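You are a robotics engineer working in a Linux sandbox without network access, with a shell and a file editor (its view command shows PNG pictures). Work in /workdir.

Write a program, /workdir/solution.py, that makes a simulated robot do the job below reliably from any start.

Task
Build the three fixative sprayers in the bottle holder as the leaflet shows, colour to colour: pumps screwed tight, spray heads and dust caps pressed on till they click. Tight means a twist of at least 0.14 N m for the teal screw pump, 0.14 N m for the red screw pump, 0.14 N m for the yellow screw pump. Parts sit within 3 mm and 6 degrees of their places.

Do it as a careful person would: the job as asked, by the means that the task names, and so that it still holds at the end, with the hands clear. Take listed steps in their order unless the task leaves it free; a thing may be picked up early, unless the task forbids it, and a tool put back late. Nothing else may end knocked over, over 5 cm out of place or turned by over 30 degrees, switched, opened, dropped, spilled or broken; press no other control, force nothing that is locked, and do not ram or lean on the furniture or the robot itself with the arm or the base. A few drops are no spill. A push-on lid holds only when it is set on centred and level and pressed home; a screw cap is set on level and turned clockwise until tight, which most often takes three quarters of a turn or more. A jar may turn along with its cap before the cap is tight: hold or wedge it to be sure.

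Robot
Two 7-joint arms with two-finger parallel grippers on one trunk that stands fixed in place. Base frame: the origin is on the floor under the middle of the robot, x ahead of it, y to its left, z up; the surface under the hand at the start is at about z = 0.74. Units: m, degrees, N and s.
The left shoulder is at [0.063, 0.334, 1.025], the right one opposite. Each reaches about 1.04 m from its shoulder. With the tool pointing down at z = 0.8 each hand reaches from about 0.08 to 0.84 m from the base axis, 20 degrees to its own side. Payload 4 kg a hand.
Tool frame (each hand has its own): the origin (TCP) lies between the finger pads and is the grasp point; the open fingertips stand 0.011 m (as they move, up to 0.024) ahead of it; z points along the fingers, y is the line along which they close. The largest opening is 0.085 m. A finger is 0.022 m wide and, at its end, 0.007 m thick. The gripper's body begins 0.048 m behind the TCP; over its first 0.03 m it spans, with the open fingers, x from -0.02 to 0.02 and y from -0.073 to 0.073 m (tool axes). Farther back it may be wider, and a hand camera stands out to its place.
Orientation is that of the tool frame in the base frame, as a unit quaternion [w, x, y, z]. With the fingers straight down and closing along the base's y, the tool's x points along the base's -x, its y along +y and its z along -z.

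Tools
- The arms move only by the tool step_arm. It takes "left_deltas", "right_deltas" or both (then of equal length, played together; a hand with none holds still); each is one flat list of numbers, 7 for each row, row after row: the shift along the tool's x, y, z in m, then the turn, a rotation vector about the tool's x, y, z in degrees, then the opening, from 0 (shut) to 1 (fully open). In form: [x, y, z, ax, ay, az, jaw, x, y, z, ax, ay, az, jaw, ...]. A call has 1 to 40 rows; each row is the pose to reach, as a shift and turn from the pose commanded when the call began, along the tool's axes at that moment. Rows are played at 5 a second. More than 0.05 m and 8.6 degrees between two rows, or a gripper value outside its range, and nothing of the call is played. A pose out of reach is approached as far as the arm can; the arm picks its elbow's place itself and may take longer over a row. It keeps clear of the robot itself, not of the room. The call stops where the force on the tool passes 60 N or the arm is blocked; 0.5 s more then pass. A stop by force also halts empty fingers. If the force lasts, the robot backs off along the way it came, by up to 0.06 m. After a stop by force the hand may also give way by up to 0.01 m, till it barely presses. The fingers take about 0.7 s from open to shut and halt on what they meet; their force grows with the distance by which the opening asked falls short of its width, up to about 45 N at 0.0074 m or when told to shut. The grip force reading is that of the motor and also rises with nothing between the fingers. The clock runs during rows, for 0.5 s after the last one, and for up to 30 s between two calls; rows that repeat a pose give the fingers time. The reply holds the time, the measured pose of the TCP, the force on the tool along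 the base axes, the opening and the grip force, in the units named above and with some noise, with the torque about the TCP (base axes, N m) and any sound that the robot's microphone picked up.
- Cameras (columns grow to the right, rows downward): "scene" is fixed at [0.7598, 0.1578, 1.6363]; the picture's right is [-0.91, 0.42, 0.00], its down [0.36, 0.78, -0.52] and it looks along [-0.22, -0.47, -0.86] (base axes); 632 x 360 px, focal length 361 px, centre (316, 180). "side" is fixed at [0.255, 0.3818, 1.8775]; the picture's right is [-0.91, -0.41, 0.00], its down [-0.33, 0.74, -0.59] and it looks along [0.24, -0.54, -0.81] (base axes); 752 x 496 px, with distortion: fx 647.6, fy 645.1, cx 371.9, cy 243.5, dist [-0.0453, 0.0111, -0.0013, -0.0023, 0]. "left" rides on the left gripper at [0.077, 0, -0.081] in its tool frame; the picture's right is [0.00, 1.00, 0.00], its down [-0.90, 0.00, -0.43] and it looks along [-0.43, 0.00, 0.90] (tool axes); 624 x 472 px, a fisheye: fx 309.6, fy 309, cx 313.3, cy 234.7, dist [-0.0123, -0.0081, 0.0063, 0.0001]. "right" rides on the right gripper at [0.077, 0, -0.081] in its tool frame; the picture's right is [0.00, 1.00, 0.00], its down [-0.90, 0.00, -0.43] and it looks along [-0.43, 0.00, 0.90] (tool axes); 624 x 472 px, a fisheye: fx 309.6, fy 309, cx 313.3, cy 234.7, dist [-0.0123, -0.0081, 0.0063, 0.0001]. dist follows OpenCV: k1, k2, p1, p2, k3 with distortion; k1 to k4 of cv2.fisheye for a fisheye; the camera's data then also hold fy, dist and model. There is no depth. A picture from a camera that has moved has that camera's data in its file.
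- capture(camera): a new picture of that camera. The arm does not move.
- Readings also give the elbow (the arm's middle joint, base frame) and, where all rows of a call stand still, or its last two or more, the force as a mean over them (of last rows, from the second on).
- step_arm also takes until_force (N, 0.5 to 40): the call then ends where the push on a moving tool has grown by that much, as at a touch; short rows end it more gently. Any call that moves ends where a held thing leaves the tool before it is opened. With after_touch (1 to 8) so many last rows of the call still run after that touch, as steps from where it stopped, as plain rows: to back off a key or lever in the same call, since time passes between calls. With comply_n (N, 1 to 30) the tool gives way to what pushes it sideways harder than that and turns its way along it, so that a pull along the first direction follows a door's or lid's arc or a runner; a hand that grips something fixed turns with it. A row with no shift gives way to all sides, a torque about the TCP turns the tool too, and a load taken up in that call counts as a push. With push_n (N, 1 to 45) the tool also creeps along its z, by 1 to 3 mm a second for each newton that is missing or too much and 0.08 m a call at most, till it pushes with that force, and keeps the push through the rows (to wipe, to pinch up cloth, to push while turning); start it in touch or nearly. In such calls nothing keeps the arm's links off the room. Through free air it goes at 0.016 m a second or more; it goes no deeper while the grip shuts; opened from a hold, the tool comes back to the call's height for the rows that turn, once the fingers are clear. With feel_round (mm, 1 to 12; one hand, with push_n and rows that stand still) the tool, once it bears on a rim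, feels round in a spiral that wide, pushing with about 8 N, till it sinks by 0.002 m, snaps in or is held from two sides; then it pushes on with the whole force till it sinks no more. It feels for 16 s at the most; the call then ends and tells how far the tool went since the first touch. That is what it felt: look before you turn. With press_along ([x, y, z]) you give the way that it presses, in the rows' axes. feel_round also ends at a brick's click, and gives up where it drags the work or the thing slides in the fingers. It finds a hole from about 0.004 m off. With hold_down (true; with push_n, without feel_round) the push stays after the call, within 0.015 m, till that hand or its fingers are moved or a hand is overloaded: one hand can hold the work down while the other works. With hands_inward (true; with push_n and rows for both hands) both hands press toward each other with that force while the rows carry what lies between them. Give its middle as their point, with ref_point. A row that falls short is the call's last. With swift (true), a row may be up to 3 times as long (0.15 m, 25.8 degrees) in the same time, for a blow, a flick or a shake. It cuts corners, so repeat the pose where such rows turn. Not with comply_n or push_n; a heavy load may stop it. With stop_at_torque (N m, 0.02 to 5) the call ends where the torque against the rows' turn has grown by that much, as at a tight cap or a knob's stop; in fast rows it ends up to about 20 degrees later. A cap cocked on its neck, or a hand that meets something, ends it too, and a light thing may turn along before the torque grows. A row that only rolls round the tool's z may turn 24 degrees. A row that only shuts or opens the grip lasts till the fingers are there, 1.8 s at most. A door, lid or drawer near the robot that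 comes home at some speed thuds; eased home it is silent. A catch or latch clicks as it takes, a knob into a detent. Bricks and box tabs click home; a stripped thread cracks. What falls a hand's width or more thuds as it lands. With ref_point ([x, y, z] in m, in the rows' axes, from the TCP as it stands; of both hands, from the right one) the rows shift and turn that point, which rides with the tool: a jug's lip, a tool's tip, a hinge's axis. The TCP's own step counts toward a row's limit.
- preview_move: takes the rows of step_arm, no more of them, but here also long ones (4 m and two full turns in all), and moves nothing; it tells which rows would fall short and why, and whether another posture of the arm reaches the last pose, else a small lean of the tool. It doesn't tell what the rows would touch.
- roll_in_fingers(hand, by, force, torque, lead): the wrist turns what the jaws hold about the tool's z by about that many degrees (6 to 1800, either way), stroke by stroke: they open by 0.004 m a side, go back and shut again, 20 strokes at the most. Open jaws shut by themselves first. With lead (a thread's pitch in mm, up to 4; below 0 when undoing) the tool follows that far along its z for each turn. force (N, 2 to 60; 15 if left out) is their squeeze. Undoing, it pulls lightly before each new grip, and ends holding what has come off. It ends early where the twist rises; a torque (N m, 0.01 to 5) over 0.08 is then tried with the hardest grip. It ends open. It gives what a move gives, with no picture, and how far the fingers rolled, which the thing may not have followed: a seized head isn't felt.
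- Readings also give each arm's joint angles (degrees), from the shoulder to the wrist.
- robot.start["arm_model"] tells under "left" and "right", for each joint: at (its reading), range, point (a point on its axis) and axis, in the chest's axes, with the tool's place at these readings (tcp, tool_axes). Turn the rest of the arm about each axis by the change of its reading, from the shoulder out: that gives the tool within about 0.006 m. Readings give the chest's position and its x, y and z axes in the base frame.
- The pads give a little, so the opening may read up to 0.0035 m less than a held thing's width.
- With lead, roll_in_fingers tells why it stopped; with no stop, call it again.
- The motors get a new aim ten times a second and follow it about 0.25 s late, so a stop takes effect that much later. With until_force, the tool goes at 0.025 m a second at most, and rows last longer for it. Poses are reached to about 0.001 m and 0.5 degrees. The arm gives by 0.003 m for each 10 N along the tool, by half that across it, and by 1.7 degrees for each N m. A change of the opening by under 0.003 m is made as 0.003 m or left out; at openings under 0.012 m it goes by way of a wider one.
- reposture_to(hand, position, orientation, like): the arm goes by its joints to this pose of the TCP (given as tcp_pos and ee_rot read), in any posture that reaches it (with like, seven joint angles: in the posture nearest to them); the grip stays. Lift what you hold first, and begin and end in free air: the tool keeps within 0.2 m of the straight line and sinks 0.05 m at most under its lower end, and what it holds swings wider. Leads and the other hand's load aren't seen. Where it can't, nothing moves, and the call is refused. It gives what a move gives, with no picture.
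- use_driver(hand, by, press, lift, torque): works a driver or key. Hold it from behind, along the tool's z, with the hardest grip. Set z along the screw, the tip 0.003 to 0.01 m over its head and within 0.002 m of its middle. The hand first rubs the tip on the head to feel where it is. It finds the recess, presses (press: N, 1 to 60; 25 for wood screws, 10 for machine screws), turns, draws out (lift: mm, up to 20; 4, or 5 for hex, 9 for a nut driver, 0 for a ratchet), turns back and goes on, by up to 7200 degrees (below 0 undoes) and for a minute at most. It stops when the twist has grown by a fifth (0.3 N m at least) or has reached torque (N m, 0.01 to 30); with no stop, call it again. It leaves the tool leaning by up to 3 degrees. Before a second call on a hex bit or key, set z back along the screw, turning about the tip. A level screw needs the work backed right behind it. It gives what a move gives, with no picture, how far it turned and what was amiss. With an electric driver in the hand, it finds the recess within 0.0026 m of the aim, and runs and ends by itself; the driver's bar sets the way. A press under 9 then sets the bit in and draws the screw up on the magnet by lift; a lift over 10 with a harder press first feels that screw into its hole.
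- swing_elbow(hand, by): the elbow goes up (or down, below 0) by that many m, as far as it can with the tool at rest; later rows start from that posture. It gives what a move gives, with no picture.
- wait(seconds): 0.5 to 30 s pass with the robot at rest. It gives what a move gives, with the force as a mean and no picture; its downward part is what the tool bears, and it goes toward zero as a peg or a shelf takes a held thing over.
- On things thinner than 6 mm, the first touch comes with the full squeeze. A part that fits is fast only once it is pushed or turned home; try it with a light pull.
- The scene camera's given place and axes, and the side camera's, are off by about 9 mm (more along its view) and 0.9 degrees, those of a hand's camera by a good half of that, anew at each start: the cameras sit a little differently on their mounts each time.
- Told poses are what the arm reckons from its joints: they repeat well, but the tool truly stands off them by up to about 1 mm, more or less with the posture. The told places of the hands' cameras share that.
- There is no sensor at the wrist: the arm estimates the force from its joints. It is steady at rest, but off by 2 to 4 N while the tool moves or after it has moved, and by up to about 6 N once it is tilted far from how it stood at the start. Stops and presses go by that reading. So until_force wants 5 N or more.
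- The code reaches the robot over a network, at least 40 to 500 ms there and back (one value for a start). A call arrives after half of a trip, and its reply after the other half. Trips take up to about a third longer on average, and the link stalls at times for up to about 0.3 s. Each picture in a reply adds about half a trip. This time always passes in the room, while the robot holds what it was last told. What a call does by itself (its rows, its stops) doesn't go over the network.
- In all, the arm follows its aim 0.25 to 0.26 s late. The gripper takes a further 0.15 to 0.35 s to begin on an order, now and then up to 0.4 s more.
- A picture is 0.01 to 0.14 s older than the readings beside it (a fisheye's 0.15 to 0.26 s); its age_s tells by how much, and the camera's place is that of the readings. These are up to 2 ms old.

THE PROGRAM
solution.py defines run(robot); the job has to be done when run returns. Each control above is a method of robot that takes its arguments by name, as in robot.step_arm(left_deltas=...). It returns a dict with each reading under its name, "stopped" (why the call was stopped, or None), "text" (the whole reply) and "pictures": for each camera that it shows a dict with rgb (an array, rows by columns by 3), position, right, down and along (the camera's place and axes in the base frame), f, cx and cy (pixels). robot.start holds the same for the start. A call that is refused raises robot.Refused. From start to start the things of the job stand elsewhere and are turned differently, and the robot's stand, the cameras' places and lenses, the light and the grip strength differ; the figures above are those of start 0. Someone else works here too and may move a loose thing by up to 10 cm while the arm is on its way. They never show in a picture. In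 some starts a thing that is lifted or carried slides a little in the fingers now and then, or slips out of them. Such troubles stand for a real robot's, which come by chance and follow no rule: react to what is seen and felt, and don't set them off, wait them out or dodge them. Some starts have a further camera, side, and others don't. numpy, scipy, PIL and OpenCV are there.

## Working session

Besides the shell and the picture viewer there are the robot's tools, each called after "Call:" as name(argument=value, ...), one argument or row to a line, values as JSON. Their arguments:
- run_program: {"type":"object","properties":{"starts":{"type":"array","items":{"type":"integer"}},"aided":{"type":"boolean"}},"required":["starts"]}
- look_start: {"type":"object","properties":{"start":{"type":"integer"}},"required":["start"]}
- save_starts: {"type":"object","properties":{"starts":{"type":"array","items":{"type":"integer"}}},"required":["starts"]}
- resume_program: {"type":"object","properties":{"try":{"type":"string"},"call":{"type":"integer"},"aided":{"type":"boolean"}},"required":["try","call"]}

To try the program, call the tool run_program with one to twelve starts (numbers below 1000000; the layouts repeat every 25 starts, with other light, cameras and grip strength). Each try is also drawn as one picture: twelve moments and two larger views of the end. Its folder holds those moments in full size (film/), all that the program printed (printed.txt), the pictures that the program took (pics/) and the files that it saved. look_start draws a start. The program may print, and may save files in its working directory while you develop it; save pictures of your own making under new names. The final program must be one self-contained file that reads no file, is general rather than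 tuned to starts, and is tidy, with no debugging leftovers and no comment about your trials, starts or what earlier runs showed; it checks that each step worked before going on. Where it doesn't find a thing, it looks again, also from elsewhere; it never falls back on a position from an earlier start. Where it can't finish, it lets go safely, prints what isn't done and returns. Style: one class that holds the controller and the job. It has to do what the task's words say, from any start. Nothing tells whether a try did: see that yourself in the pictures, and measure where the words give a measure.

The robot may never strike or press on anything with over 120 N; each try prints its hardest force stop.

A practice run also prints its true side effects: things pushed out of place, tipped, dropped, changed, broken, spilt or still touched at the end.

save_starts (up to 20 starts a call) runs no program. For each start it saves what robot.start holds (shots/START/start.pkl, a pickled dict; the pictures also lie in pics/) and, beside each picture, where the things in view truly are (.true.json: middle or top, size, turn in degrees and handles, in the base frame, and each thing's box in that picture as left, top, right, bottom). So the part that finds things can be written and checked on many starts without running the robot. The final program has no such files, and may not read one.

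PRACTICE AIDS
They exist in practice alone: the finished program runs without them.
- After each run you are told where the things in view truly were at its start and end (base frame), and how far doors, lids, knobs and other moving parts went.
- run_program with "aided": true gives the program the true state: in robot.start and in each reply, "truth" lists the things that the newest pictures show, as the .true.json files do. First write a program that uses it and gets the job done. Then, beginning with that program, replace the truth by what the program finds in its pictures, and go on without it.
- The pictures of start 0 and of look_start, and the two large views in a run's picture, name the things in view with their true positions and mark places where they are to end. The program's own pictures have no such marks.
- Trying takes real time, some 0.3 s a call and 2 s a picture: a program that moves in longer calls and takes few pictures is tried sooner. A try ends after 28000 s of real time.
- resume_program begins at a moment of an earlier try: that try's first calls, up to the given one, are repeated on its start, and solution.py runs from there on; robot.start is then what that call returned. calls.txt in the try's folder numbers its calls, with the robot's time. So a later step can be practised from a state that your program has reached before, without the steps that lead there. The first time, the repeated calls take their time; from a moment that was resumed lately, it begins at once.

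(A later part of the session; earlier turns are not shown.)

```bash
cd /workdir && wc -l src/*.py && cat src/a_head.py src/b_init.py
```

```text
  125 src/a_head.py
   52 src/b_init.py
  368 src/c_vision.py
  149 src/d_find.py
  208 src/e_move.py
  146 src/f_plan.py
  445 src/g_job.py
    4 src/z_run.py
 1497 total
"""Builds the three fixative sprayers in the bottle holder, colour to colour.

The right arm does the work. Its camera is calibrated on the holder, and every thing is found by
fitting a model of its outline to that camera's pictures. Lengths are in m, angles in degrees.
"""
from copy import copy
from functools import cache
from itertools import permutations, product
from types import SimpleNamespace

import cv2
import numpy as np
from scipy import ndimage
from scipy.spatial.transform import Rotation

UP = np.array([0.0, 0.0, 1.0])
DOWN = np.diag([-1.0, 1.0, -1.0])
FULL_OPENING = 0.085
CAMERA_IN_TOOL, CAMERA_AIM = np.array([0.077, 0.0, -0.081]), np.array([-0.43, 0.0, 0.903])
NOMINAL_TABLE = 0.74

# Channels of the evidence that is drawn from a picture. OWN stands for a part's own colour,
# PALE for white plastic that may look brighter or darker than what lies behind it.
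COLOURS = ('teal', 'red', 'yellow')
WHITE, DARK, WOOD, OWN, PALE = 3, 4, 5, -1, -2

# Parts are stacks of cylinders (from, to, radius, surface), measured along the axis from the
# middle of the coloured piece. The axis points up in the finished sprayer.
PROFILES = {
    'bottle': ((-0.0555, -0.0255, 0.0197, WHITE), (-0.0255, 0.0255, 0.0197, OWN), (0.0255, 0.0295, 0.0197, WHITE),
               (0.0295, 0.0335, 0.018, WHITE), (0.0335, 0.0375, 0.0148, WHITE), (0.0375, 0.0565, 0.0098, WHITE)),
    'pump': ((-0.0868, -0.024, 0.0019, WHITE), (-0.024, -0.0078, 0.004, WHITE), (-0.0078, 0.0078, 0.0145, OWN),
             (0.0078, 0.015, 0.0094, OWN), (0.015, 0.0247, 0.002, WHITE)),
    'head': ((-0.0078, 0.0078, 0.0072, OWN),),
    'cap': ((-0.0142, 0.0142, 0.0121, OWN),),
}
ORDER, SMALL = tuple(PROFILES), ('head', 'cap')
PARTS = tuple(product(ORDER, range(3)))

# Per part: the radius of its opening, and the share of its outline that pictures have to confirm.
BORES = {'bottle': 0.0073, 'head': 0.003, 'cap': 0.011}
LEAST_MATCH = {'bottle': 0.35, 'pump': 0.4, 'head': 0.5, 'cap': 0.5}

# Per part: its height over the holder's top when it is home, how much higher it is at the first
# touch, and how high over its home it waits before it is lowered.
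SEAT = {'bottle': 0.0335, 'pump': 0.084, 'head': 0.11, 'cap': 0.108}
TOUCH = {'bottle': 0.0, 'pump': 0.006, 'head': 0.006, 'cap': 0.001}
HOVER = {'bottle': 0.05, 'pump': 0.115, 'head': 0.04, 'cap': 0.05}

# Per part: where it may be taken, as (point on its axis, width there, depth behind the fingertips).
# It goes into the sprayer by the first of these; the others, and a grip from end to end, serve to
# get it out of a tight corner.
HOLDS = {
    'bottle': ((0.018, 0.0394, 0.012), (0.053, 0.0196, 0.006), (-0.03, 0.0394, 0.008)),
    'pump': ((0.0, 0.029, 0.0065), (0.0, 0.029, 0.0035), (-0.027, 0.008, 0.005), (-0.042, 0.004, 0.005),
             (-0.06, 0.004, 0.005), (-0.08, 0.004, 0.005), (0.0255, 0.004, 0.004)),
    'head': ((0.0, 0.0144, 0.005), (0.0055, 0.0144, 0.0035), (-0.0055, 0.0144, 0.0035)),
    'cap': ((0.003, 0.0242, 0.005), (0.0115, 0.0242, 0.0035), (-0.0115, 0.0242, 0.0035)),
}
END_TO_END = {'head': ((0.0, 0.0156, 0.004),), 'cap': ((0.0, 0.0284, 0.004),)}

# Angles between the hand and a part's axis: those with which a lying or a standing part can go
# into the sprayer, and all that are tried for merely moving it.
LEANING_TILTS = (45, 55, 65, 70)
FITTING_TILTS = {'bottle': (0, 15, 30, 45, 55), 'pump': LEANING_TILTS, 'head': (0, 8, 15), 'cap': (0, 8, 15)}
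TILTS = (0, 15, 30, 45, 55, 65, 80, 90, 100, 115, 125, 135, 150, 165, 180)

# How far a held part may be off: shifts along and turns about the tool's axes.
SLIDES = {'bottle': (0.003, 0.001, 0.005, 0.5, 8, 0.5), 'pump': (0.002, 0.001, 0.0003, 0.3, 0.1, 0.3),
          'head': (0.002, 0.0015, 0.0001, 0.1, 0.1, 0.1), 'cap': (0.002, 0.0015, 0.0001, 0.1, 0.1, 0.1)}

# Pumps are turned by the step above their collar, with the fingertips standing on the collar.
COLLAR_TOP, STEP_WIDTH, STROKE = 0.0078, 0.019, 288
RUN_DOWN_PUSH, TIGHTENING_PUSH = 12, 45

# Twists (N m): what the task asks, the margin for the noise of the reading, and where a stroke stops.
TIGHT, TWIST_DOUBT, MOST_TWIST = 0.14, 0.08, 0.42

# Each step of the leaflet goes through the colours in rounds, with some tries for each part.
ROUNDS, TRIES = 2, 5

# Places (x, y) and turns (yaw, tilt) from which the whole table is seen.
SURVEY = ((0.58, -0.6, 90, 0), (0.58, -0.35, 90, 0), (0.58, -0.1, 90, 0), (0.6, -0.05, 180, -15), (0.6, -0.33, 180, 0),
          (0.6, -0.6, 180, -15), (0.58, -0.55, 270, 0), (0.58, -0.28, 270, 0), (0.56, -0.02, 270, 0))

# The holder's origin is the middle of its top face, the stand's that of its rail,
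# the leaflet's the middle of its lower edge.
HOLDER_HEIGHT, SOCKET_DEPTH, SOCKET_PITCH, SOCKET_RADIUS = 0.03, 0.022, 0.085, 0.0225
LABEL_OFFSET, LABEL_HALF = -0.032, (0.006, 0.03)
STAND_HEIGHT, RAIL_HALF = 0.092, (0.085, 0.022)
LEAFLET_HALF_WIDTH, LEAFLET_LEAN = 0.21, 30


def unit(vector):
    vector = np.asarray(vector, float)
    return vector / (np.linalg.norm(vector, axis=-1, keepdims=True) + 1e-12)


def about(axis, degrees):
    """Rotation matrices about a coordinate axis (0, 1, 2), for one angle or an array of them."""
    angle = np.radians(np.asarray(degrees, float))
    matrix = np.zeros(angle.shape + (3, 3))
    i, j = (axis + 1) % 3, (axis + 2) % 3
    matrix[..., axis, axis] = 1
    matrix[..., i, i] = matrix[..., j, j] = np.cos(angle)
    matrix[..., j, i] = np.sin(angle)
    matrix[..., i, j] = -np.sin(angle)
    return matrix


def angle_between(a, b):
    return np.degrees(np.arccos(np.clip(np.sum(unit(a) * unit(b), axis=-1), -1, 1)))


def frame_along(axis):
    """A right-handed frame (columns) with the given third axis; the first is level if it can be."""
    first = unit(np.cross(UP if abs(axis[2]) < 0.9 else [0.0, 1.0, 0.0], axis))
    return np.column_stack([first, np.cross(axis, first), axis])


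def ramp(value, low, high):
    return np.clip((value - low) / (high - low), 0, 1)


class SprayerBuilder:
    """Controller and job: looks, plans, moves, and checks each step."""

    def __init__(self, robot):
        self.robot = robot
        self.state = robot.start
        self.mount = np.zeros(6)
        self.table = NOMINAL_TABLE
        self.wall = -np.inf
        self.table_tint = None
        self.cell = 0.003
        self.grid = np.dstack(np.mgrid[0.21:1.05:self.cell, -1.05:0.24:self.cell])
        self.holder = self.stand = self.leaflet = None
        self.parts = {}
        self.clutter = []
        self.region = None
        self.sprayers = {}
        self.done = set()
        self.held = None
        self.lost_at = {}
        self.refuted = []
        self.misses = []
        self.strain = None
        self.clicked = False
        self.opening = FULL_OPENING
        model = robot.start['arm_model']['right']
        points = np.array(model['point'])
        self.shoulder = np.array(robot.start['chest position']) + [*points[0, :2], points[1, 2]]
        self.links = np.linalg.norm(np.diff([*points[[1, 3, 5]], model['tcp']], axis=0), axis=1)
        self.joint_ranges = np.array(model['range'])

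    @staticmethod
    def finger_reach(width):
        """How far the fingertips stand ahead of the TCP at an opening."""
        return np.sqrt(0.0571 ** 2 - (0.0376 - (FULL_OPENING - width) / 2) ** 2) - 0.032

    def hand_spheres(self, width):
        """Spheres that fill the hand and wrist at an opening: centres in the tool frame, and radii."""
        tip, pad = self.finger_reach(width), width / 2
        corner, knuckle = np.array([pad + 0.024, tip - 0.053]), np.array([0.056 + 0.12 * width, tip - 0.094])
        finger = [(0.011, pad + y, tip - z, 0.0) for y, z in ((0, 0), (0.007, 0), (0.0135, 0.007), (0, 0.01))]
        finger += [(0.0, pad + 0.0035, tip - 0.0035, 0.0035)]
        finger += [(0.005, pad + 0.007, tip - z, 0.007) for z in (0.01, 0.02, 0.03, 0.04)]
        finger += [(0.011, pad + 0.009, tip - 0.048, 0.009), (0.011, pad / 2 + 0.008, tip - 0.068, 0.009)]
        finger += [(0.005, *(corner + share * (knuckle - corner)), 0.011) for share in (0, 0.33, 0.67, 1)]
        spheres = [(sx * x, sy * y, z, r) for x, y, z, r in finger for sx in (1, -1) for sy in (1, -1)]
        spheres += [(0, y, z, 0.02) for y, z in ((-0.008, -0.068), (0.008, -0.068), (-0.024, -0.085), (0.024, -0.085))]
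        spheres += [(*(0.028 * out[:2]), -0.112, 0.012) for out in about(2, np.arange(0, 360, 45))[:, :, 0]]
        spheres += [(0, 0, -z, 0.041) for z in np.arange(0.14, 0.29, 0.025)] + [(0, 0, -0.31, 0.06)]
        spheres += [(-0.04, 0, -0.104, 0.029), (0.083, 0, -0.1, 0.022), (0.055, 0, -0.118, 0.01)]
        spheres += [(0.06, y, -0.155, 0.025) for y in (-0.025, 0, 0.025)]
        spheres = np.unique(np.array(spheres).round(5) + 0.0, axis=0)
        return spheres[:, :3], spheres[:, 3]
```

```bash
cd /workdir && cat src/c_vision.py
```

```text
    # ------------------------------------------------------------------ pictures

    def look(self):
        """Takes a picture with the working hand's camera."""
        picture = self.robot.capture(camera='right')['pictures']['right']
        return self.make_view(picture, *self.pose(), self.width())

    def make_view(self, picture, place, turn, width):
        view = SimpleNamespace(
            told_origin=np.array(picture['position']),
            told_axes=np.array([picture['right'], picture['down'], picture['along']]),
            focal=np.array([picture['f'], picture['fy']]), middle=np.array([picture['cx'], picture['cy']]),
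            lens=picture['dist'], rgb=cv2.GaussianBlur(picture['rgb'].astype(np.float32), (0, 0), 0.6))
        self.apply_mount(view)
        rows, columns = np.indices(view.rgb.shape[:2])
        view.free = view.lit = np.hypot(columns - view.middle[0], rows - view.middle[1]) < picture['f']
        centres, radii = self.hand_spheres(width)
        ahead = centres[:, 2] > -0.095
        self.cover(view, place + centres[ahead] @ turn.T, radii[ahead] + 0.004)
        self.read_colours(view)
        return view

    def cover(self, view, centres, radii):
        """Marks the pixels that some spheres hide."""
        free = view.free.astype(np.uint8)
        sizes = view.focal[0] * radii / np.linalg.norm(centres - view.origin, axis=1)
        for pixel, size in zip(self.project(view, centres), sizes):
            cv2.circle(free, (int(pixel[0]), int(pixel[1])), int(size), 0, -1)
        view.free = free > 0

    def apply_mount(self, view):
        view.origin = view.told_origin + self.mount[:3] @ view.told_axes
        view.axes = Rotation.from_rotvec(self.mount[3:]).as_matrix().T @ view.told_axes

    def read_colours(self, view):
        """Turns a picture into evidence per surface; the wooden table gives the white balance."""
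        log = np.log(view.rgb + 8)
        redness, blueness = log[..., 0] - log[..., 1], log[..., 2] - log[..., 1]
        if self.table_tint is None:
            table = view.free & (view.rgb[..., 1] > 50) & (redness - blueness > 0.1)
            self.table_tint = np.median(redness[table]), np.median(blueness[table])
        redness, blueness = redness - self.table_tint[0], blueness - self.table_tint[1]
        off_wood = redness + 0.7 * blueness
        cool = ramp(-off_wood, 0.08, 0.25)
        neutral = ramp(np.abs(off_wood), 0.2, 0.1)
        view.evidence = np.stack([
            cool * ramp(blueness, -0.15, 0.0) * ramp(-redness, 0.15, 0.3),
            ramp(off_wood, 0.15, 0.4),
            cool * ramp(-blueness, 0.12, 0.3),
            neutral * ramp(blueness - redness, 0.06, 0.2) * ramp(view.rgb[..., 1], 35, 60),
            -log.mean(axis=-1),
            neutral * ramp(redness - blueness, 0.05, 0.25)], axis=-1).astype(np.float32)

    @staticmethod
    def project(view, points):
        local = (points - view.origin) @ view.axes.T
        radius = np.hypot(local[..., 0], local[..., 1]) + 1e-12
        angle = np.arctan2(radius, local[..., 2])
        bent = angle * np.polyval([*view.lens[3::-1], 1.0], np.minimum(angle, 1.3) ** 2)
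        return local[..., :2] * (bent / radius)[..., None] * view.focal + view.middle

    @staticmethod
    def in_sight(view, pixels):
        """Which pixels lie in the picture and are not covered by the fingers."""
        height, width = view.free.shape
        column, row = pixels[..., 0].astype(int), pixels[..., 1].astype(int)
        inside = (column > 2) & (column < width - 3) & (row > 2) & (row < height - 3)
        return inside & view.free[row.clip(0, height - 1), column.clip(0, width - 1)]

    @staticmethod
    def sample(image, pixels):
        return cv2.remap(image, pixels.astype(np.float32), None, cv2.INTER_LINEAR,
                         borderMode=cv2.BORDER_REPLICATE)

    def behind_leaflet(self, points, eye):
        if self.leaflet is None:
            return np.zeros(points.shape[:-1], bool)
        sheet = self.leaflet.axes @ about(1, LEAFLET_LEAN - 90)
        points, eye = (points - self.leaflet.centre) @ sheet, (eye - self.leaflet.centre) @ sheet
        crossing = eye[1] + (points[..., 1] - eye[1]) * eye[2] / np.maximum(eye[2] - points[..., 2], 1e-6)
        return (points[..., 2] < 0) & (np.abs(crossing) < LEAFLET_HALF_WIDTH)

    def plan_view(self, views, height, farthest=np.inf):
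        """The evidence of several pictures laid onto a level plane and averaged."""
        points = np.dstack([self.grid, np.full(self.grid.shape[:2], height)])
        total, count = 0.0, 0.0
        for view in views:
            pixels = self.project(view, points)
            distance = np.linalg.norm(points - view.origin, axis=-1)
            seen = self.in_sight(view, pixels) & ~self.behind_leaflet(points, view.origin) & (distance < farthest)
            weight = (seen * (0.3 / distance) ** 2).astype(np.float32)[..., None]
            total, count = total + weight * self.sample(view.evidence, pixels), count + weight
        return total / np.maximum(count, 0.3)

    # ------------------------------------------------------------------ outlines

    @staticmethod
    def ring(centre, radius, surface, count=24):
        """A level circle: points, tangents, outward directions and the surface inside."""
        out = about(2, np.arange(count) * 360 / count)[:, :, 0]
        return centre + radius * out, np.cross(UP, out), out, np.full(count, surface)

    @staticmethod
    def rectangle(centre, half, surface, spacing, axes=np.eye(3)):
        """The border of a rectangle in the plane of the first two axes, in the form of `ring`."""
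        sides = []
        for across, along in ((0, 1), (1, 0)):
            count = max(2, int(2 * half[along] / spacing))
            steps = ((np.arange(count) + 0.5) / count * 2 - 1)[:, None] * half[along] * axes[:, along]
            for out in (axes[:, across], -axes[:, across]):
                sides.append((centre + half[across] * out + 0.9 * steps, np.tile(axes[:, along], (count, 1)),
                              np.tile(out, (count, 1)), np.full(count, surface)))
        return tuple(np.concatenate(column) for column in zip(*sides))

    def fixture(self, kind, centre, yaw, slots=None):
        """The holder, the pump stand or the leaflet: its edges, and boxes that enclose it."""
        level = np.eye(3)
        if kind == 'holder':
            edges = []
            for y, colour in zip(SOCKET_PITCH * np.array([1, 0, -1]), slots):
                edges += [self.ring([0, y, 0], SOCKET_RADIUS, DARK, 40),
                          self.rectangle([LABEL_OFFSET, y, 0], LABEL_HALF, colour, 0.004)]
            boxes = [((0, 0, -0.015), (0.04, 0.13, 0.015), level), ((0, 0, -0.026), (0.01, 0.15, 0.004), level)]
        elif kind == 'stand':
            edges = [self.rectangle(np.zeros(3), RAIL_HALF, WOOD, 0.005)]
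            edges += [self.ring([x, 0, 0], 0.006, DARK, 8) for x in (-0.055, 0, 0.055)]
            boxes = [((0, 0, -0.046), (*RAIL_HALF, 0.046), level), ((0, 0, -0.088), (0.085, 0.04, 0.004), level)]
        else:
            sheet = about(1, LEAFLET_LEAN - 90)
            edges = [self.rectangle(0.148 * sheet[:, 0], (0.148, LEAFLET_HALF_WIDTH), WHITE, 0.008, sheet)]
            edges = [tuple(column[edges[0][0][:, 2] < 0.1] for column in edges[0])]
            boxes = [(sheet @ [0.148, 0, -0.03], (0.156, LEAFLET_HALF_WIDTH, 0.03), sheet),
                     ((0.15, 0, 0.08), (0.05, LEAFLET_HALF_WIDTH, 0.09), level)]
        return SimpleNamespace(kind=kind, centre=np.array(centre, float), axes=about(2, yaw), slots=slots,
                               edges=tuple(np.concatenate(column) for column in zip(*edges)), boxes=boxes)

    @staticmethod
    def part(kind, colour, centre, axis):
        return SimpleNamespace(kind=kind, colour=colour, profile=PROFILES[kind], centre=np.array(centre, float),
                               axes=frame_along(unit(axis)), match=0.0)

    def seat(self, kind, colour, raised=0.0):
        """A part as it sits in its sprayer, on what stands there already."""
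        if kind == 'bottle' or colour not in self.sprayers:
            socket = SOCKET_PITCH * (1 - self.holder.slots.index(colour))
            place = self.holder.centre + socket * self.holder.axes[:, 1]
        else:
            place = self.sprayers[colour].centre
        return self.part(kind, colour, [*place[:2], self.holder.centre[2] + SEAT[kind] + raised], UP)

    def sprayer(self, kind, colour, raised=0.0):
        """The outside of a sprayer whose topmost part is of the given kind."""
        top, profile = self.seat(kind, colour, raised), list(PROFILES['bottle'][1:])
        for upper in ORDER[1:ORDER.index(kind) + 1]:
            shift = SEAT[upper] - SEAT['bottle'] + raised * (upper == kind)
            pieces = [(low + shift, high + shift, radius, surface)
                      for low, high, radius, surface in PROFILES[upper] if high > 0]
            profile = [(low, min(high, pieces[0][0]), radius, surface)
                       for low, high, radius, surface in profile if low < pieces[0][0]] + pieces
        top.centre[2] = self.holder.centre[2] + SEAT['bottle'] + raised * (kind == 'bottle')
        top.profile, top.raised = profile, raised
        return top

    def outline(self, thing, eye):
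        """The edges of a thing that show from a place: points, tangents, outward directions, surfaces."""
        if thing.kind not in PROFILES:
            points, tangents, outward, surfaces = thing.edges
            return thing.centre + points @ thing.axes.T, tangents @ thing.axes.T, outward @ thing.axes.T, surfaces
        axis = thing.axes[:, 2]
        height = (eye - thing.centre) @ axis
        aside = eye - thing.centre - height * axis + 1e-6 * thing.axes[:, 0]
        axes = np.column_stack([unit(aside), np.cross(axis, unit(aside)), axis])
        points, tangents, outward, surfaces = self.part_outline(thing, np.linalg.norm(aside), height)
        return (thing.centre + points @ axes.T, tangents @ axes.T, outward @ axes.T,
                np.where(surfaces == OWN, thing.colour, surfaces))

    def part_outline(self, part, aside, height):
        """A part's outline in its own frame, seen from (aside, 0, height)."""
        eye, profile, pieces = np.array([aside, 0, height]), part.profile, []
        for index, (low, high, radius, _) in enumerate(profile):
            limb = np.degrees(np.arccos(min(1.0, radius / aside)))
            count = int((high - low) * np.sin(np.arctan2(aside, abs(height))) / 0.0025 + 0.5) if limb > 0 else 0
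            along = (low + (np.arange(count) + 0.5) / max(count, 1) * (high - low))[:, None] * UP
            for out in about(2, [limb, -limb])[:, :, 0]:
                pieces.append((radius * out + along, 0 * along + UP, 0 * along + out, index))
            turns = np.linspace(-177, 183, 8 if radius < 0.005 else 32, endpoint=False)
            for end, sign in ((low, -1), (high, 1)):
                face_shows = sign * (height - end) > 0
                out = about(2, turns[(np.abs(turns) > limb) == face_shows])[:, :, 0]
                pieces.append((radius * out + end * UP, np.cross(UP, out), out + sign * UP, index))
        points, tangents, outward = (np.concatenate([piece[i] for piece in pieces]) for i in range(3))
        owner = np.concatenate([np.full(len(piece[0]), piece[3]) for piece in pieces])
        low, high, radius, surface = np.array(profile).T
        normal = unit(np.cross(tangents, points - eye))
        normal *= np.sign(np.sum(normal * outward, axis=1))[:, None]
        # An edge shows where the ray just inside it meets its own piece first, and the ray just
        # outside meets another surface or nothing.
        ray = (points + np.array([-0.0001, 0.0005])[:, None, None] * normal - eye)[:, :, None]
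        ends = np.sort([(low - height) / (ray[..., 2] + 1e-9), (high - height) / (ray[..., 2] + 1e-9)], axis=0)
        nearest = np.clip(-aside * ray[..., 0] / (ray[..., 0] ** 2 + ray[..., 1] ** 2), *ends)
        hits = np.hypot(aside + nearest * ray[..., 0], nearest * ray[..., 1]) < radius
        first = np.where(hits, np.abs(height - (low + high) / 2), np.inf).argmin(axis=-1)
        keep = (first[0] == owner) & ~(hits[1].any(axis=-1) & (surface[first[1]] == surface[owner]))
        edges = [(points[keep], tangents[keep], normal[keep], surface[owner][keep].astype(int))]
        if part.kind == 'bottle' and height - high[-1] > 0.5 * aside:
            edges.append(self.ring(high[-1] * UP, BORES['bottle'], DARK, 32))
        return tuple(np.concatenate(column) for column in zip(*edges))

    def find_edges(self, view, thing, reach):
        """Searches the picture across each point of a thing's outline, up to `reach` pixels.

        Gives the points, how their pixels move across the edge per metre, the gaps to the edges
        found (pixels) and the contrast there (0 to 1).
        """
        points, tangents, outward, surfaces = self.outline(thing, view.origin)
        pixels = self.project(view, points[:, None] + 1e-4 * np.vstack([np.zeros(3), np.eye(3)]))
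        seen = self.in_sight(view, pixels[:, 0])
        if seen.sum() < 4:
            return np.zeros((0, 3)), np.zeros((0, 3)), np.zeros(0), np.zeros(0)
        slope = (pixels[seen, 1:] - pixels[seen, :1]) / 1e-4
        across = unit(np.einsum('nij,ni->nj', slope, tangents[seen]))[:, ::-1] * [1, -1]
        across *= np.sign(np.einsum('nij,ni,nj->n', slope, outward[seen], across))[:, None]
        offsets = np.arange(-reach - 2.5, reach + 2.6, 0.5)
        lines = pixels[seen, :1] + offsets[:, None] * across[:, None]
        rows = np.arange(len(lines))
        evidence, rgb = self.sample(view.evidence, lines)[rows, :, surfaces[seen]], self.sample(view.rgb, lines)
        step, change = (ndimage.correlate1d(values, np.array([1, 1, 1, 0, 0, 0, -1, -1, -1]) / 3, axis=1)[:, 4:-4]
                        for values in (evidence, np.log(rgb + 8)))
        step = np.where(surfaces[seen, None] == PALE, np.linalg.norm(change, axis=-1), step)
        slopes = np.linalg.norm(rgb[:, 2:] - rgb[:, :-2], axis=-1)[:, 3:-3]
        offsets = offsets[4:-4]
        strength = np.clip(step, 0, 0.5) * np.sqrt(slopes) * np.exp(-0.5 * (offsets / reach) ** 2)
        best = strength[:, 1:-1].argmax(axis=1) + 1
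        best = np.clip(best + np.stack([slopes[rows, best + i] for i in (-1, 0, 1)]).argmax(axis=0) - 1,
                       1, len(offsets) - 2)
        before, peak, after = (slopes[rows, best + i] for i in (-1, 0, 1))
        gaps = offsets[best] + 0.25 * np.clip((after - before) / np.maximum(2 * peak - before - after, 1e-6), -1, 1)
        return points[seen], np.einsum('nij,nj->ni', slope, across), gaps, ramp(step[rows, best], 0.05, 0.35)

    def fit(self, thing, views, spread, frame=np.eye(3), reaches=(6, 3, 2), mount_spread=None):
        """Moves a thing's model onto its edges in the pictures.

        `spread` is how far it may be off: three shifts (m) and three turns (degrees) in `frame`.
        With `mount_spread` the camera's place on the hand is corrected as well.
        """
        to_radians = np.array([1, 1, 1, *np.radians([1, 1, 1])])
        spread = np.concatenate([to_radians * six for six in (spread, mount_spread) if six])
        moved = np.zeros(len(spread))
        for reach in reaches:
            rows, gaps, contrasts = [], [], []
            for view in views:
                points, slope, gap, contrast = self.find_edges(view, thing, reach)
                columns = [slope @ frame, np.cross(points - thing.centre, slope) @ frame]
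                if mount_spread:
                    columns += [-slope @ view.axes.T, -np.cross(points - view.origin, slope) @ view.axes.T]
                rows.append(np.hstack(columns) * spread)
                gaps.append(gap)
                contrasts.append(contrast)
            rows, gaps, contrasts = np.vstack(rows), np.concatenate(gaps), np.concatenate(contrasts)
            step = np.zeros(len(spread))
            for scale in np.geomspace(reach, max(0.4, reach / 6), 6):
                weighted = rows.T * contrasts / (1 + ((gaps - rows @ step) / scale) ** 2)
                step = np.linalg.solve(weighted @ rows + np.eye(len(spread)), weighted @ gaps - moved)
            moved += step
            step = step * spread
            thing.centre = thing.centre + frame @ step[:3]
            thing.axes = Rotation.from_rotvec(frame @ step[3:6]).as_matrix() @ thing.axes
            if mount_spread:
                self.mount = self.mount + step[6:]
                for view in views:
                    self.apply_mount(view)
        thing.match = self.match(thing, views)
        return thing

    def match(self, thing, views, tolerance=1.3):
        """The share of a thing's outline that the pictures confirm; the poorer pictures count less."""
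        shares, weights = [], []
        for view in views:
            points, _, gaps, contrast = self.find_edges(view, thing, 2 * tolerance)
            if len(points) >= 16:
                shares.append(np.mean(contrast * ramp(np.abs(gaps), 1.5 * tolerance, 0.7 * tolerance)))
                weights.append(len(points) / np.linalg.norm(thing.centre - view.origin) ** 2)
        if not shares:
            return 0.0
        weights = np.array(weights) * (np.array(shares) + 0.15)
        return float(np.average(shares, weights=weights))

    def hollowness(self, part, end, views):
        """How much more vivid than its middle the rim of an end (1, -1) of a head or cap is, if that end shows."""
        (_, half, radius, _), bore, ratios = part.profile[0], BORES[part.kind], []
        outward, circle = end * part.axes[:, 2], about(2, np.arange(0, 360, 15))[:, :, 0] @ part.axes.T
        radii = np.concatenate([np.linspace(0.1, 0.7, 4) * bore, np.linspace(bore - 0.0005, radius, 6)])
        for view in views:
            seen = self.fit(copy(part), [view], (0.001, 0.001, 0.001, 2, 2, 2), reaches=(3, 2))
            face = seen.centre + half * outward
            pixels = self.project(view, face + radii[:, None, None] * circle)
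            shows = angle_between(view.origin - face, outward) < 69 and self.in_sight(view, pixels).all()
            if shows and seen.match > 0.3:
                vivid = np.ptp(self.sample(view.rgb, pixels), axis=-1) + 3
                rim = vivid[4:, circle[:, 2] < 0.3].max(axis=0)
                ratios.append(np.median(rim) / np.percentile(vivid[:4], 20))
        return max(ratios, default=1.12)

    # ------------------------------------------------------------------ finding things

    def match_patches(self, plan, patches, yaws):
        """The best place and yaw for a pattern of rectangles (surface, middle, half size, weight)."""
        reach = int(max(np.hypot(*(np.abs(middle) + half)) for _, middle, half, _ in patches) / self.cell) + 1
        offsets = self.cell * np.dstack(np.mgrid[-reach:reach + 1, -reach:reach + 1])
        best = (-np.inf, None, None)
        for yaw in yaws:
            local, kernels = offsets @ about(2, yaw)[:2, :2], {}
            for surface, middle, half, weight in patches:
                inside = ramp(np.abs(local - middle) - half, self.cell / 2, -self.cell / 2).prod(axis=-1)
                kernels[surface] = kernels.get(surface, 0) + weight * inside / inside.sum()
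            score = sum(cv2.filter2D(plan[..., surface], -1, kernel, borderType=cv2.BORDER_CONSTANT)
                        for surface, kernel in kernels.items())
            index = np.unravel_index(score.argmax(), score.shape)
            if score[index] > best[0]:
                best = (score[index], self.grid[index], yaw)
        return best

    def find_holder(self, views):
        """Finds the holder by its row of three coloured labels."""
        height = self.table + HOLDER_HEIGHT
        plan, options = self.plan_view(views, height), []
        for slots in permutations(range(3)):
            patches = [(colour, (LABEL_OFFSET + x, y), LABEL_HALF, weight)
                       for y, colour in zip(SOCKET_PITCH * np.array([1, 0, -1]), slots)
                       for x, weight in ((0, 1 / 3), (0.02, -1 / 6), (-0.025, -1 / 6))]
            options.append((*self.match_patches(plan, patches, range(-20, 21, 4)), slots))
        score, place, yaw, slots = max(options, key=lambda option: option[0])
        return self.fixture('holder', [*place, height], yaw, slots) if score > 0.2 else None

    def calibrate(self, views):
        """Fits the holder's place and the camera's mount together, and takes the table's height from it."""
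        self.fit(self.holder, views, (0.01, 0.01, 0.003, 0.01, 0.01, 3), reaches=(12, 8, 5, 3, 2, 2),
                 mount_spread=(0.006, 0.006, 0.006, 0.6, 0.6, 0.6))
        self.table = self.holder.centre[2] - HOLDER_HEIGHT

    def find_wall(self, views):
        """The y at which the wall on the right meets the table, where white gives way to wood."""
        white = np.median(self.plan_view(views, self.table)[..., WHITE], axis=0)
        return self.grid[0, np.cumsum(0.3 - white).argmin(), 1]

    def find_stand(self, views):
        height = self.table + STAND_HEIGHT
        patches = [(WOOD, (0, 0), RAIL_HALF, 1.0)]
        patches += [(WOOD, (0, y), (0.085, 0.01), -0.3) for y in (-0.034, 0.034)]
        patches += [(WOOD, (x, 0), (0.01, 0.022), -0.2) for x in (-0.097, 0.097)]
        plan, options = self.plan_view(views, height), []
        for _ in range(3):
            _, place, yaw = self.match_patches(plan, patches, range(-90, 90, 6))
            stand = self.fixture('stand', [*place, height], yaw)
            options.append(self.fit(stand, views, (0.01, 0.01, 0.001, 0.01, 0.01, 5), reaches=(8, 4, 2)))
            plan[np.linalg.norm(self.grid - place, axis=-1) < 0.08] = 0
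        stand = max(options, key=lambda option: option.match)
        return stand if stand.match > 0.3 else None

    def find_leaflet(self, views):
        height = self.table + 0.006
        patches = [(WHITE, (0.02, 0), (0.02, LEAFLET_HALF_WIDTH), 1.0), (WHITE, (-0.02, 0), (0.02, 0.24), -1.0)]
        patches += [(WHITE, (0.01, y), (0.01, 0.02), -0.15) for y in (-0.235, 0.235)]
        score, place, yaw = self.match_patches(self.plan_view(views, height), patches, range(-45, 46, 3))
        leaflet = self.fixture('leaflet', [*place, height], yaw)
        self.fit(leaflet, views, (0.01, 0.02, 0.001, 0.01, 0.01, 3), reaches=(10, 5, 2))
        return leaflet if score > 0.25 else None
```

```bash
cd /workdir && cat src/d_find.py src/e_move.py
```

```text
    def views_of(self, place, views, count):
        """The nearest pictures in which no fixture hides a place."""
        solids, ranked = self.solids(parts=False), []
        for view in views:
            line = place + np.linspace(0.04, 0.6, 30)[:, None] * (view.origin - place)
            if self.in_sight(view, self.project(view, place)) and self.distance(line, solids).min() > 0:
                ranked.append((np.linalg.norm(view.origin - place), len(ranked), view))
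        return [view for *_, view in sorted(ranked)[:count]]

    def guess_part(self, kind, colour, place, views, toppled):
        """The best fitting pose of a part near a spot of its colour; `toppled` also tries odd poses."""
        yaws = about(2, np.arange(0, 360, 15))[:, :, 0]
        radius, foot = max(piece[2] for piece in PROFILES[kind]), -PROFILES[kind][0][0]
        if kind == 'pump':
            rises = (0, -0.35, -0.8, 0.35) if toppled else (0, -0.35, -0.8)
            poses = [(radius * UP, level + rise * UP) for level in yaws for rise in rises]
        elif kind == 'bottle' and toppled:
            poses = [(radius * UP + shift * level, level) for level in yaws for shift in (-0.012, 0, 0.012)]
        elif kind == 'bottle':
            poses = [(foot * UP + shift, UP) for shift in [np.zeros(3), *0.008 * yaws[::3]]]
        else:
            poses = [(foot * UP, UP)] + [(radius * UP, level) for level in yaws[:12:2] if toppled]
        lift = max(0.0, place[2] - self.table - 0.02) if kind != 'bottle' else 0.0
        if kind != 'pump' and self.overlap(self.holder, np.array([*place[:2], self.table + 0.015]), 0.0):
            floors = [HOLDER_HEIGHT] + [HOLDER_HEIGHT - SOCKET_DEPTH] * (kind == 'bottle')
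            poses, lift = [(offset + floor * UP, axis) for floor in floors for offset, axis in poses], 0.0
        base = np.array([*place[:2], self.table + lift])
        options = [self.part(kind, colour, base + offset, axis) for offset, axis in poses]
        if len(options) > 3:
            options = options[:1] + sorted(options[1:], key=lambda part: -self.match(part, views[:3], 2.5))[:3]
        for part in options:
            sway = 0.01 if part.axes[2, 2] > 0.99 else 10
            self.fit(part, views, (0.006, 0.006, 0.002 + lift, sway, sway, sway), reaches=(8, 4, 2))
        return max(options, key=lambda part: part.match + 0.05 * part.axes[2, 2])

    def smooth(self, plan, size):
        return cv2.GaussianBlur(plan, (0, 0), size / self.cell)

    def spots(self, plan, height, spacing, floor):
        """The peaks of a plan view that lie outside all known things, strongest first."""
        points = np.dstack([self.grid, np.full(plan.shape, self.table + height)])
        plan, spots = plan * (self.distance(points, self.solids()) > 0.003), []
        while plan.max() > floor and len(spots) < 24:
            spots.append(points[np.unravel_index(plan.argmax(), plan.shape)])
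            plan[np.linalg.norm(points - spots[-1], axis=-1) < spacing] = 0
        return spots

    def find_clutter(self, views):
        """Notes long coloured things that are no part of the job, so that the hand keeps off them."""
        points = np.dstack([self.grid, np.full(self.grid.shape[:2], self.table + 0.018)])
        coloured = self.plan_view(views, self.table + 0.018)[..., :3].max(axis=-1) > 0.5
        labels, count = ndimage.label(coloured & (self.distance(points, self.solids(parts=False)) > 0.02))
        for label in range(1, count + 1):
            blob = points[labels == label]
            middle = blob.mean(axis=0)
            if np.linalg.norm(blob - middle, axis=1).max() > 0.06:
                axes = np.linalg.svd(blob - middle, full_matrices=False)[2].T
                half = np.abs((blob - middle) @ axes).max(axis=0) + [0.01, 0.005, 0.018]
                if half[1] < 0.025:
                    self.clutter.append((middle, axes, half))

    def without_known(self, view):
        """A picture in which the sprayers and the parts whose places are known are hidden."""
        view = copy(view)
        for part in (*self.parts.values(), *self.sprayers.values()):
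            centres, radii = self.part_spheres(part)
            self.cover(view, centres, 1.1 * radii)
        return view

    def candidates(self, plan_at, colour, toppled):
        """Spots where a part of a colour may be: the kinds to try, whether in odd poses, and the place.

        `plan_at` gives the plan view at a height over the table. A part that fell (`toppled`) is also
        looked for on top of the holder and the stand.
        """
        def blobs(surface, height, size):
            return self.smooth(plan_at(height)[..., surface], size)

        for floor in (0.0, HOLDER_HEIGHT) if toppled else (0.0,):
            shoulders = blobs(WHITE, floor + 0.088, 0.008) - blobs(WHITE, floor + 0.088, 0.03)
            for place in self.spots(shoulders * np.sqrt(blobs(colour, floor + 0.04, 0.012)), floor + 0.088, 0.03, 0.04):
                yield ['bottle'], False, place
        small = ('cap', 'head', 'pump')
        searches = [(small, 0.012, 0.0035, 0.016, 0.2), (['bottle'], 0.012, 0.01, 0.03, 0.25),
                    (['bottle'], 0.04, 0.01, 0.03, 0.4), (small, 0.04, 0.0035, 0.016, 0.4),
                    (small, 0.104, 0.0035, 0.016, 0.5)]
        for kinds, height, size, spacing, least in searches if toppled else searches[:1]:
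            for place in self.spots(blobs(colour, height, size), height, spacing, least):
                yield kinds, toppled, place

    def find_parts(self, views, wanted, toppled=False):
        """Looks for the wanted parts (kind, colour) in several pictures and notes those that it finds."""
        for key in wanted:
            self.parts.pop(key, None)
        views, options = [self.without_known(view) for view in views], []
        plan_at = cache(lambda height: self.plan_view(views, self.table + height, 0.5))
        for colour in range(3):
            for kinds, odd, place in self.candidates(plan_at, colour, toppled):
                near = self.views_of(place, views, 6)
                for kind in kinds:
                    settled = any(part.colour == colour and part.match > LEAST_MATCH[part.kind] + 0.25
                                  and (part.kind == kind or self.overlap(part, place, 0.006)) for part in options)
                    if (kind, colour) in wanted and near and not settled:
                        part = self.guess_part(kind, colour, place, near, odd)
                        part.match -= 0.3 * sum(np.linalg.norm(other.centre - part.centre) < 0.015
                                                for other in self.refuted if other.kind == kind)
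                        options.append(part)
        for part in sorted(options, key=lambda option: -option.match):
            taken = any(self.overlap(other, part.centre, 0.003) for other in self.parts.values())
            if part.match > LEAST_MATCH[part.kind] and (part.kind, part.colour) not in self.parts and not taken:
                self.parts[part.kind, part.colour] = part

    def overlap(self, thing, place, margin):
        return self.distance(place[None], self.solids_of(thing))[0] < margin

    # ------------------------------------------------------------------ room to move

    @staticmethod
    def solids_of(thing):
        """A thing as boxes or cylinders: (centre, axes, half sizes); a cylinder has a radius and a half length."""
        if thing.kind not in PROFILES:
            return [(thing.centre + thing.axes @ middle, thing.axes @ axes, np.array(half))
                    for middle, half, axes in thing.boxes]
        return [(thing.centre + (low + high) / 2 * thing.axes[:, 2], thing.axes, np.array([radius, (high - low) / 2]))
                for low, high, radius, _ in thing.profile]

    def solids(self, parts=True, without=(), near=None):
        """All that is known to stand on the table, as boxes and cylinders."""
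        things = [self.holder, self.stand, self.leaflet, *self.sprayers.values()] + [*self.parts.values()] * parts
        solids = [solid for thing in things if thing and not any(thing is other for other in without)
                  for solid in self.solids_of(thing)] + self.clutter * parts
        return [solid for solid in solids if near is None or self.distance(near, [solid], 0.3) < 0.3]

    @staticmethod
    def distance(points, solids, within=0.1):
        """The distance of each point from the nearest solid, up to `within`; below zero inside one."""
        flat = points.reshape(-1, 3)
        nearest = np.full(len(flat), within)
        for centre, axes, half in solids:
            local = np.abs(flat @ axes - centre @ axes)
            close = np.flatnonzero((local < half[[0, -2, -1]] + within).all(axis=1))
            local = local[close]
            if len(half) == 2:
                local = np.column_stack([np.hypot(local[:, 0], local[:, 1]), local[:, 2]])
            beyond = local - half
            gap = np.linalg.norm(np.maximum(beyond, 0), axis=1) + np.minimum(beyond.max(axis=1), 0)
            nearest[close] = np.minimum(nearest[close], gap)
        return nearest.reshape(points.shape[:-1])

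    # ------------------------------------------------------------------ moving

    def pose(self, hand='right'):
        w, x, y, z = self.state[hand + '_ee_rot']
        return np.array(self.state[hand + '_tcp_pos']), Rotation.from_quat([x, y, z, w]).as_matrix()

    def width(self):
        return self.state['right_width']

    def push(self):
        """The upward force on the working hand."""
        return self.state['right_wrist_force'][2]

    def twist(self):
        """The torque on the working hand about the vertical."""
        return self.state['right_torque'][2]

    def step(self, rows, hand='right', **options):
        """Plays rows of shifts and turns; True if nothing stopped them."""
        jaw = np.clip(self.opening / FULL_OPENING, 0, 1)
        rows = np.column_stack([rows, np.full(len(rows), jaw)])
        self.state = self.robot.step_arm(**{hand + '_deltas': rows.ravel().tolist()}, **options)
        self.clicked |= 'snap' in self.state['text']
        return self.state['stopped'] is None

    def grip(self, opening):
        self.opening = opening
        self.step(np.zeros((4, 6)))

    def rows_to(self, places, turns, hand='right'):
        place, turn = self.pose(hand)
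        return np.hstack([(places - place) @ turn, Rotation.from_matrix(turn.T @ turns).as_rotvec(degrees=True)])

    def arrived(self, place, turn, shift=0.005, angle=3.0, hand='right'):
        row = self.rows_to(place, turn, hand)
        return np.linalg.norm(row[:3]) < shift and np.linalg.norm(row[3:]) < angle

    def follow(self, places, turns, hand='right', **options):
        """Follows a path; True if the hand got to its end."""
        while len(places):
            rows = self.rows_to(places[:39], turns[:39], hand)
            jumps = np.linalg.norm(np.diff(rows[:, 3:], axis=0), axis=1) > 8.5
            ends = np.append(jumps | (np.linalg.norm(rows[1:, 3:], axis=1) > 160), True)
            count = ends.argmax() + 1
            if not self.step(rows[[*range(count), count - 1]], hand, **options):
                return False
            if not self.arrived(places[count - 1], turns[count - 1], 0.012, 3.0, hand):
                return False
            places, turns = places[count:], turns[count:]
        return True

    @staticmethod
    def line(start, end, long_way=False, stride=0.035):
        """Poses along a straight line, with the hand's lean and its yaw each changing evenly."""
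        leans, yaws = [], []
        for _, turn in (start, end):
            leans.append(unit(np.cross(-UP, turn[:, 2])) * angle_between(-UP, turn[:, 2]))
            level = Rotation.from_rotvec(-leans[-1], degrees=True).as_matrix() @ turn @ DOWN
            yaws.append(np.degrees(np.arctan2(level[1, 0], level[0, 0])))
        lean, yaw, shift = leans[1] - leans[0], (yaws[1] - yaws[0] + 180) % 360 - 180, end[0] - start[0]
        yaw -= long_way * np.copysign(360, yaw)
        count = int(max(np.linalg.norm(shift) / stride, np.hypot(yaw, 1.4 * np.linalg.norm(lean)) / 7)) + 1
        shares = np.arange(1, count + 1)[:, None] / count
        turns = Rotation.from_rotvec(leans[0] + shares * lean, degrees=True).as_matrix()
        return start[0] + shares * shift, turns @ about(2, yaws[0] + shares[:, 0] * yaw) @ DOWN

    def move(self, place, turn=None, stride=0.02, **options):
        """A short straight move."""
        start = self.pose()
        return self.follow(*self.line(start, (place, start[1] if turn is None else turn), stride=stride), **options)

    def ease_to(self, place, turn, force=8):
        """A slow move that ends at a touch; a halt shortly before the end takes out the arm's error."""
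        way = place - self.pose()[0]
        stops = [place - 0.007 * unit(way)] * bool(np.linalg.norm(way) > 0.014) + [place]
        return all(self.move(stop, turn, stride=0.005, until_force=force) for stop in stops)

    def joints(self, places, turns):
        """The working arm's joint angles with the elbow up, and how far they are from a limit or a dead point."""
        upper, fore, hand = self.links
        wrist = places - hand * turns[..., 2] - self.shoulder
        span = np.linalg.norm(wrist, axis=-1)
        bend = np.arccos(np.clip((span ** 2 - upper ** 2 - fore ** 2) / (2 * upper * fore), -1, 1))
        pitch = np.arccos(wrist[..., 2] / span) - np.arctan2(fore * np.sin(bend), upper + fore * np.cos(bend))
        heading = np.arctan2(wrist[..., 1], wrist[..., 0])
        forearm = about(2, np.degrees(heading)) @ about(1, np.degrees(pitch + bend))
        local = forearm.swapaxes(-1, -2) @ turns @ about(2, 180)
        angles = np.degrees(np.stack([
            heading, pitch, 0 * bend, bend, -np.arctan2(local[..., 1, 2], local[..., 0, 2]),
            np.arccos(np.clip(local[..., 2, 2], -1, 1)), -np.arctan2(local[..., 2, 1], -local[..., 2, 0])], axis=-1))
        slack = np.minimum(angles - self.joint_ranges[:, 0], self.joint_ranges[:, 1] - angles).min(axis=-1)
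        return angles, np.minimum(slack, np.minimum(angles[..., 5], angles[..., 3] - 10))

    def clearance(self, places, turns, width, solids, held=None):
        """For each pose, the least gap between the hand, with what it holds, and the solids, table or wall."""
        centres, radii = self.hand_spheres(width)
        if held:
            centres, radii = (np.concatenate(pair) for pair in zip((centres, radii), self.part_spheres(held)))
        points = places[..., None, :] + centres @ turns.swapaxes(-1, -2)
        over_table = points[..., 2] - self.table + 0.02 * (centres[:, 2] > -0.02)
        off_wall = points[..., 1] - self.wall - 0.02 * (centres[:, 2] < -0.2)
        return (np.minimum(self.distance(points, solids), np.minimum(over_table, off_wall)) - radii).min(axis=-1)

    def within_reach(self, place, turn, height):
        """A pose raised to a height, and drawn in as far as the arm's length asks."""
        place = np.array([*place[:2], max(place[2], height)])
        wrist = place - self.links[2] * turn[:, 2] - self.shoulder
        room = np.sqrt(max(0.01, (0.97 * self.links[:2].sum()) ** 2 - wrist[2] ** 2))
        place[:2] -= unit(wrist[:2]) * max(0.0, np.linalg.norm(wrist[:2]) - room)
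        return place, turn

    def route(self, goal):
        """The lowest path to a pose that keeps the hand off all things and the joints off their limits."""
        start, solids, width = self.pose(), self.solids(), max(self.width(), self.opening)
        ends = np.array([start[0], goal[0]]), np.array([start[1], goal[1]])
        gap = min(0.02, self.clearance(*ends, width, solids, self.held).min() - 0.002)
        slack = min(5.0, self.joints(*ends)[1].min() - 1)
        heights = [0.0, *(self.table + np.array([0.2, 0.27, 0.34]))]
        routes = [[start, self.within_reach(*start, z), self.within_reach(*goal, z), goal] for z in heights]
        middle = (self.shoulder + [0.48, 0.0, 0.03], about(2, 180) @ DOWN)
        routes += [[*stops[:2], middle, *stops[2:]] for stops in routes[2:]]
        for stops in routes:
            legs = []
            for leg in zip(stops, stops[1:]):
                for long_way in (False, True):
                    places, turns = self.line(*leg, long_way)
                    angles, slacks = self.joints(np.vstack([leg[0][0], places]), np.array([leg[0][1], *turns]))
                    if (slacks.min() > slack and np.abs(np.diff(angles, axis=0)).max() < 45
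                            and self.clearance(places, turns, width, solids, self.held).min() > gap):
                        legs.append((places, turns))
                        break
            if len(legs) == len(stops) - 1:
                return tuple(np.concatenate(column) for column in zip(*legs))
        return None

    def wrist_flipped(self):
        """Whether the wrist is bent the other way, which leaves it little room to roll."""
        return self.state['right_joint angles'][5] < -10

    def go_by_route(self, place, turn):
        path = self.route((place, turn))
        return bool(path) and self.follow(*path) and self.arrived(place, turn)

    def go_by_joints(self, place, turn):
        """Rises, takes the elbow-up posture high over a pose, and comes down to it."""
        above = self.within_reach(place, turn, self.table + 0.36)
        self.move(*self.within_reach(*self.pose(), self.table + 0.36))
        x, y, z, w = Rotation.from_matrix(turn).as_quat().tolist()
        try:
            self.state = self.robot.reposture_to(hand='right', position=above[0].tolist(), orientation=[w, x, y, z],
                                                 like=self.joints(*above)[0].tolist())
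        except self.robot.Refused:
            return False
        return self.go_by_route(place, turn)

    def travel(self, place, turn):
        """Goes to a pose in free air; True if the hand got there."""
        if self.arrived(place, turn, 0.002, 1.0) or self.go_by_route(place, turn):
            return True
        return (not self.held or self.still_held()) and self.go_by_joints(place, turn)

    def park_other_arm(self):
        """Swings the left hand out to its own side, clear of the work and of the pictures."""
        place, turn = self.pose('left')
        shoulder = self.shoulder * [1, -1, 1]
        heading = np.degrees(np.arctan2(*(place - shoulder)[1::-1]))
        parked = shoulder + [0.34, 0.03, 0.045], about(2, 5 - heading) @ turn
        if not self.follow(*self.line((place, turn), parked), hand='left'):
            raise RuntimeError('the left arm could not be moved out of the way')

    def roll(self, degrees, per_row=24, **options):
        """Turns the hand about its own axis; clockwise as seen from the wrist."""
        angles = np.linspace(0, degrees, int(np.ceil(abs(degrees) / per_row)) + 1)[1:]
        return self.step(angles[:, None] * [0, 0, 0, 0, 0, 1], **options)

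    def back_away(self, length=0.08):
        """Leaves a place by the roomiest of a few straight ways."""
        (place, turn), solids = self.pose(), self.solids()
        ways = [UP, -turn[:, 2], unit(UP - turn[:, 2])]
        if self.held:
            lengthwise = turn @ self.held.axes[:, 2]
            ways += [unit(sign * lengthwise * [1, 1, 0] + rise * UP) for sign in (1, -1) for rise in (0.4, 1)]
        passed = place + np.linspace(0.1, 1, 10)[:, None] * length * np.array(ways)[:, None]
        hand, load = (self.clearance(passed, turn, self.width(), solids, held) for held in (None, self.held))
        score = 5 * np.minimum(hand.min(axis=1), 0.006) + np.minimum(load, 0.015).mean(axis=1)
        score += 0.002 * np.array(ways)[:, 2] + 0.01 * np.minimum(self.joints(passed, turn)[1].min(axis=1), 3)
        return self.move(passed[score.argmax(), -1], stride=0.012)

    def bear_down(self, force, until_click=False, lowest=-np.inf):
        """Presses straight down in steps, holding the hand on its line while the arm gives."""
        (start, turn), idle, asked = self.pose(), self.push(), np.zeros(3)
        for _ in range(30):
            place, missing = self.pose()[0], force - (self.push() - idle)
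            if missing < 1.5 or place[2] < lowest or (until_click and self.clicked):
                break
            ahead, down = asked - (place - start), min(0.002 if until_click else 0.004, 0.0006 * missing)
            shift = np.array([*(start - place + down * ahead / max(-ahead[2], 0.004))[:2], -down])
            asked += shift
            if not self.step([self.rows_to(place + shift, turn)] * 2):
                break
        self.strain = SimpleNamespace(ahead=asked - (self.pose()[0] - start), idle=idle, force=self.push() - idle)

    def ease_off(self):
        """Takes back the push of `bear_down`, as far as it is still there."""
        (place, turn), strain = self.pose(), self.strain
        if self.push() - strain.idle > max(3.0, 0.4 * strain.force):
            self.step(np.linspace(0, 1, 5)[1:, None] * self.rows_to(place - strain.ahead, turn))
```

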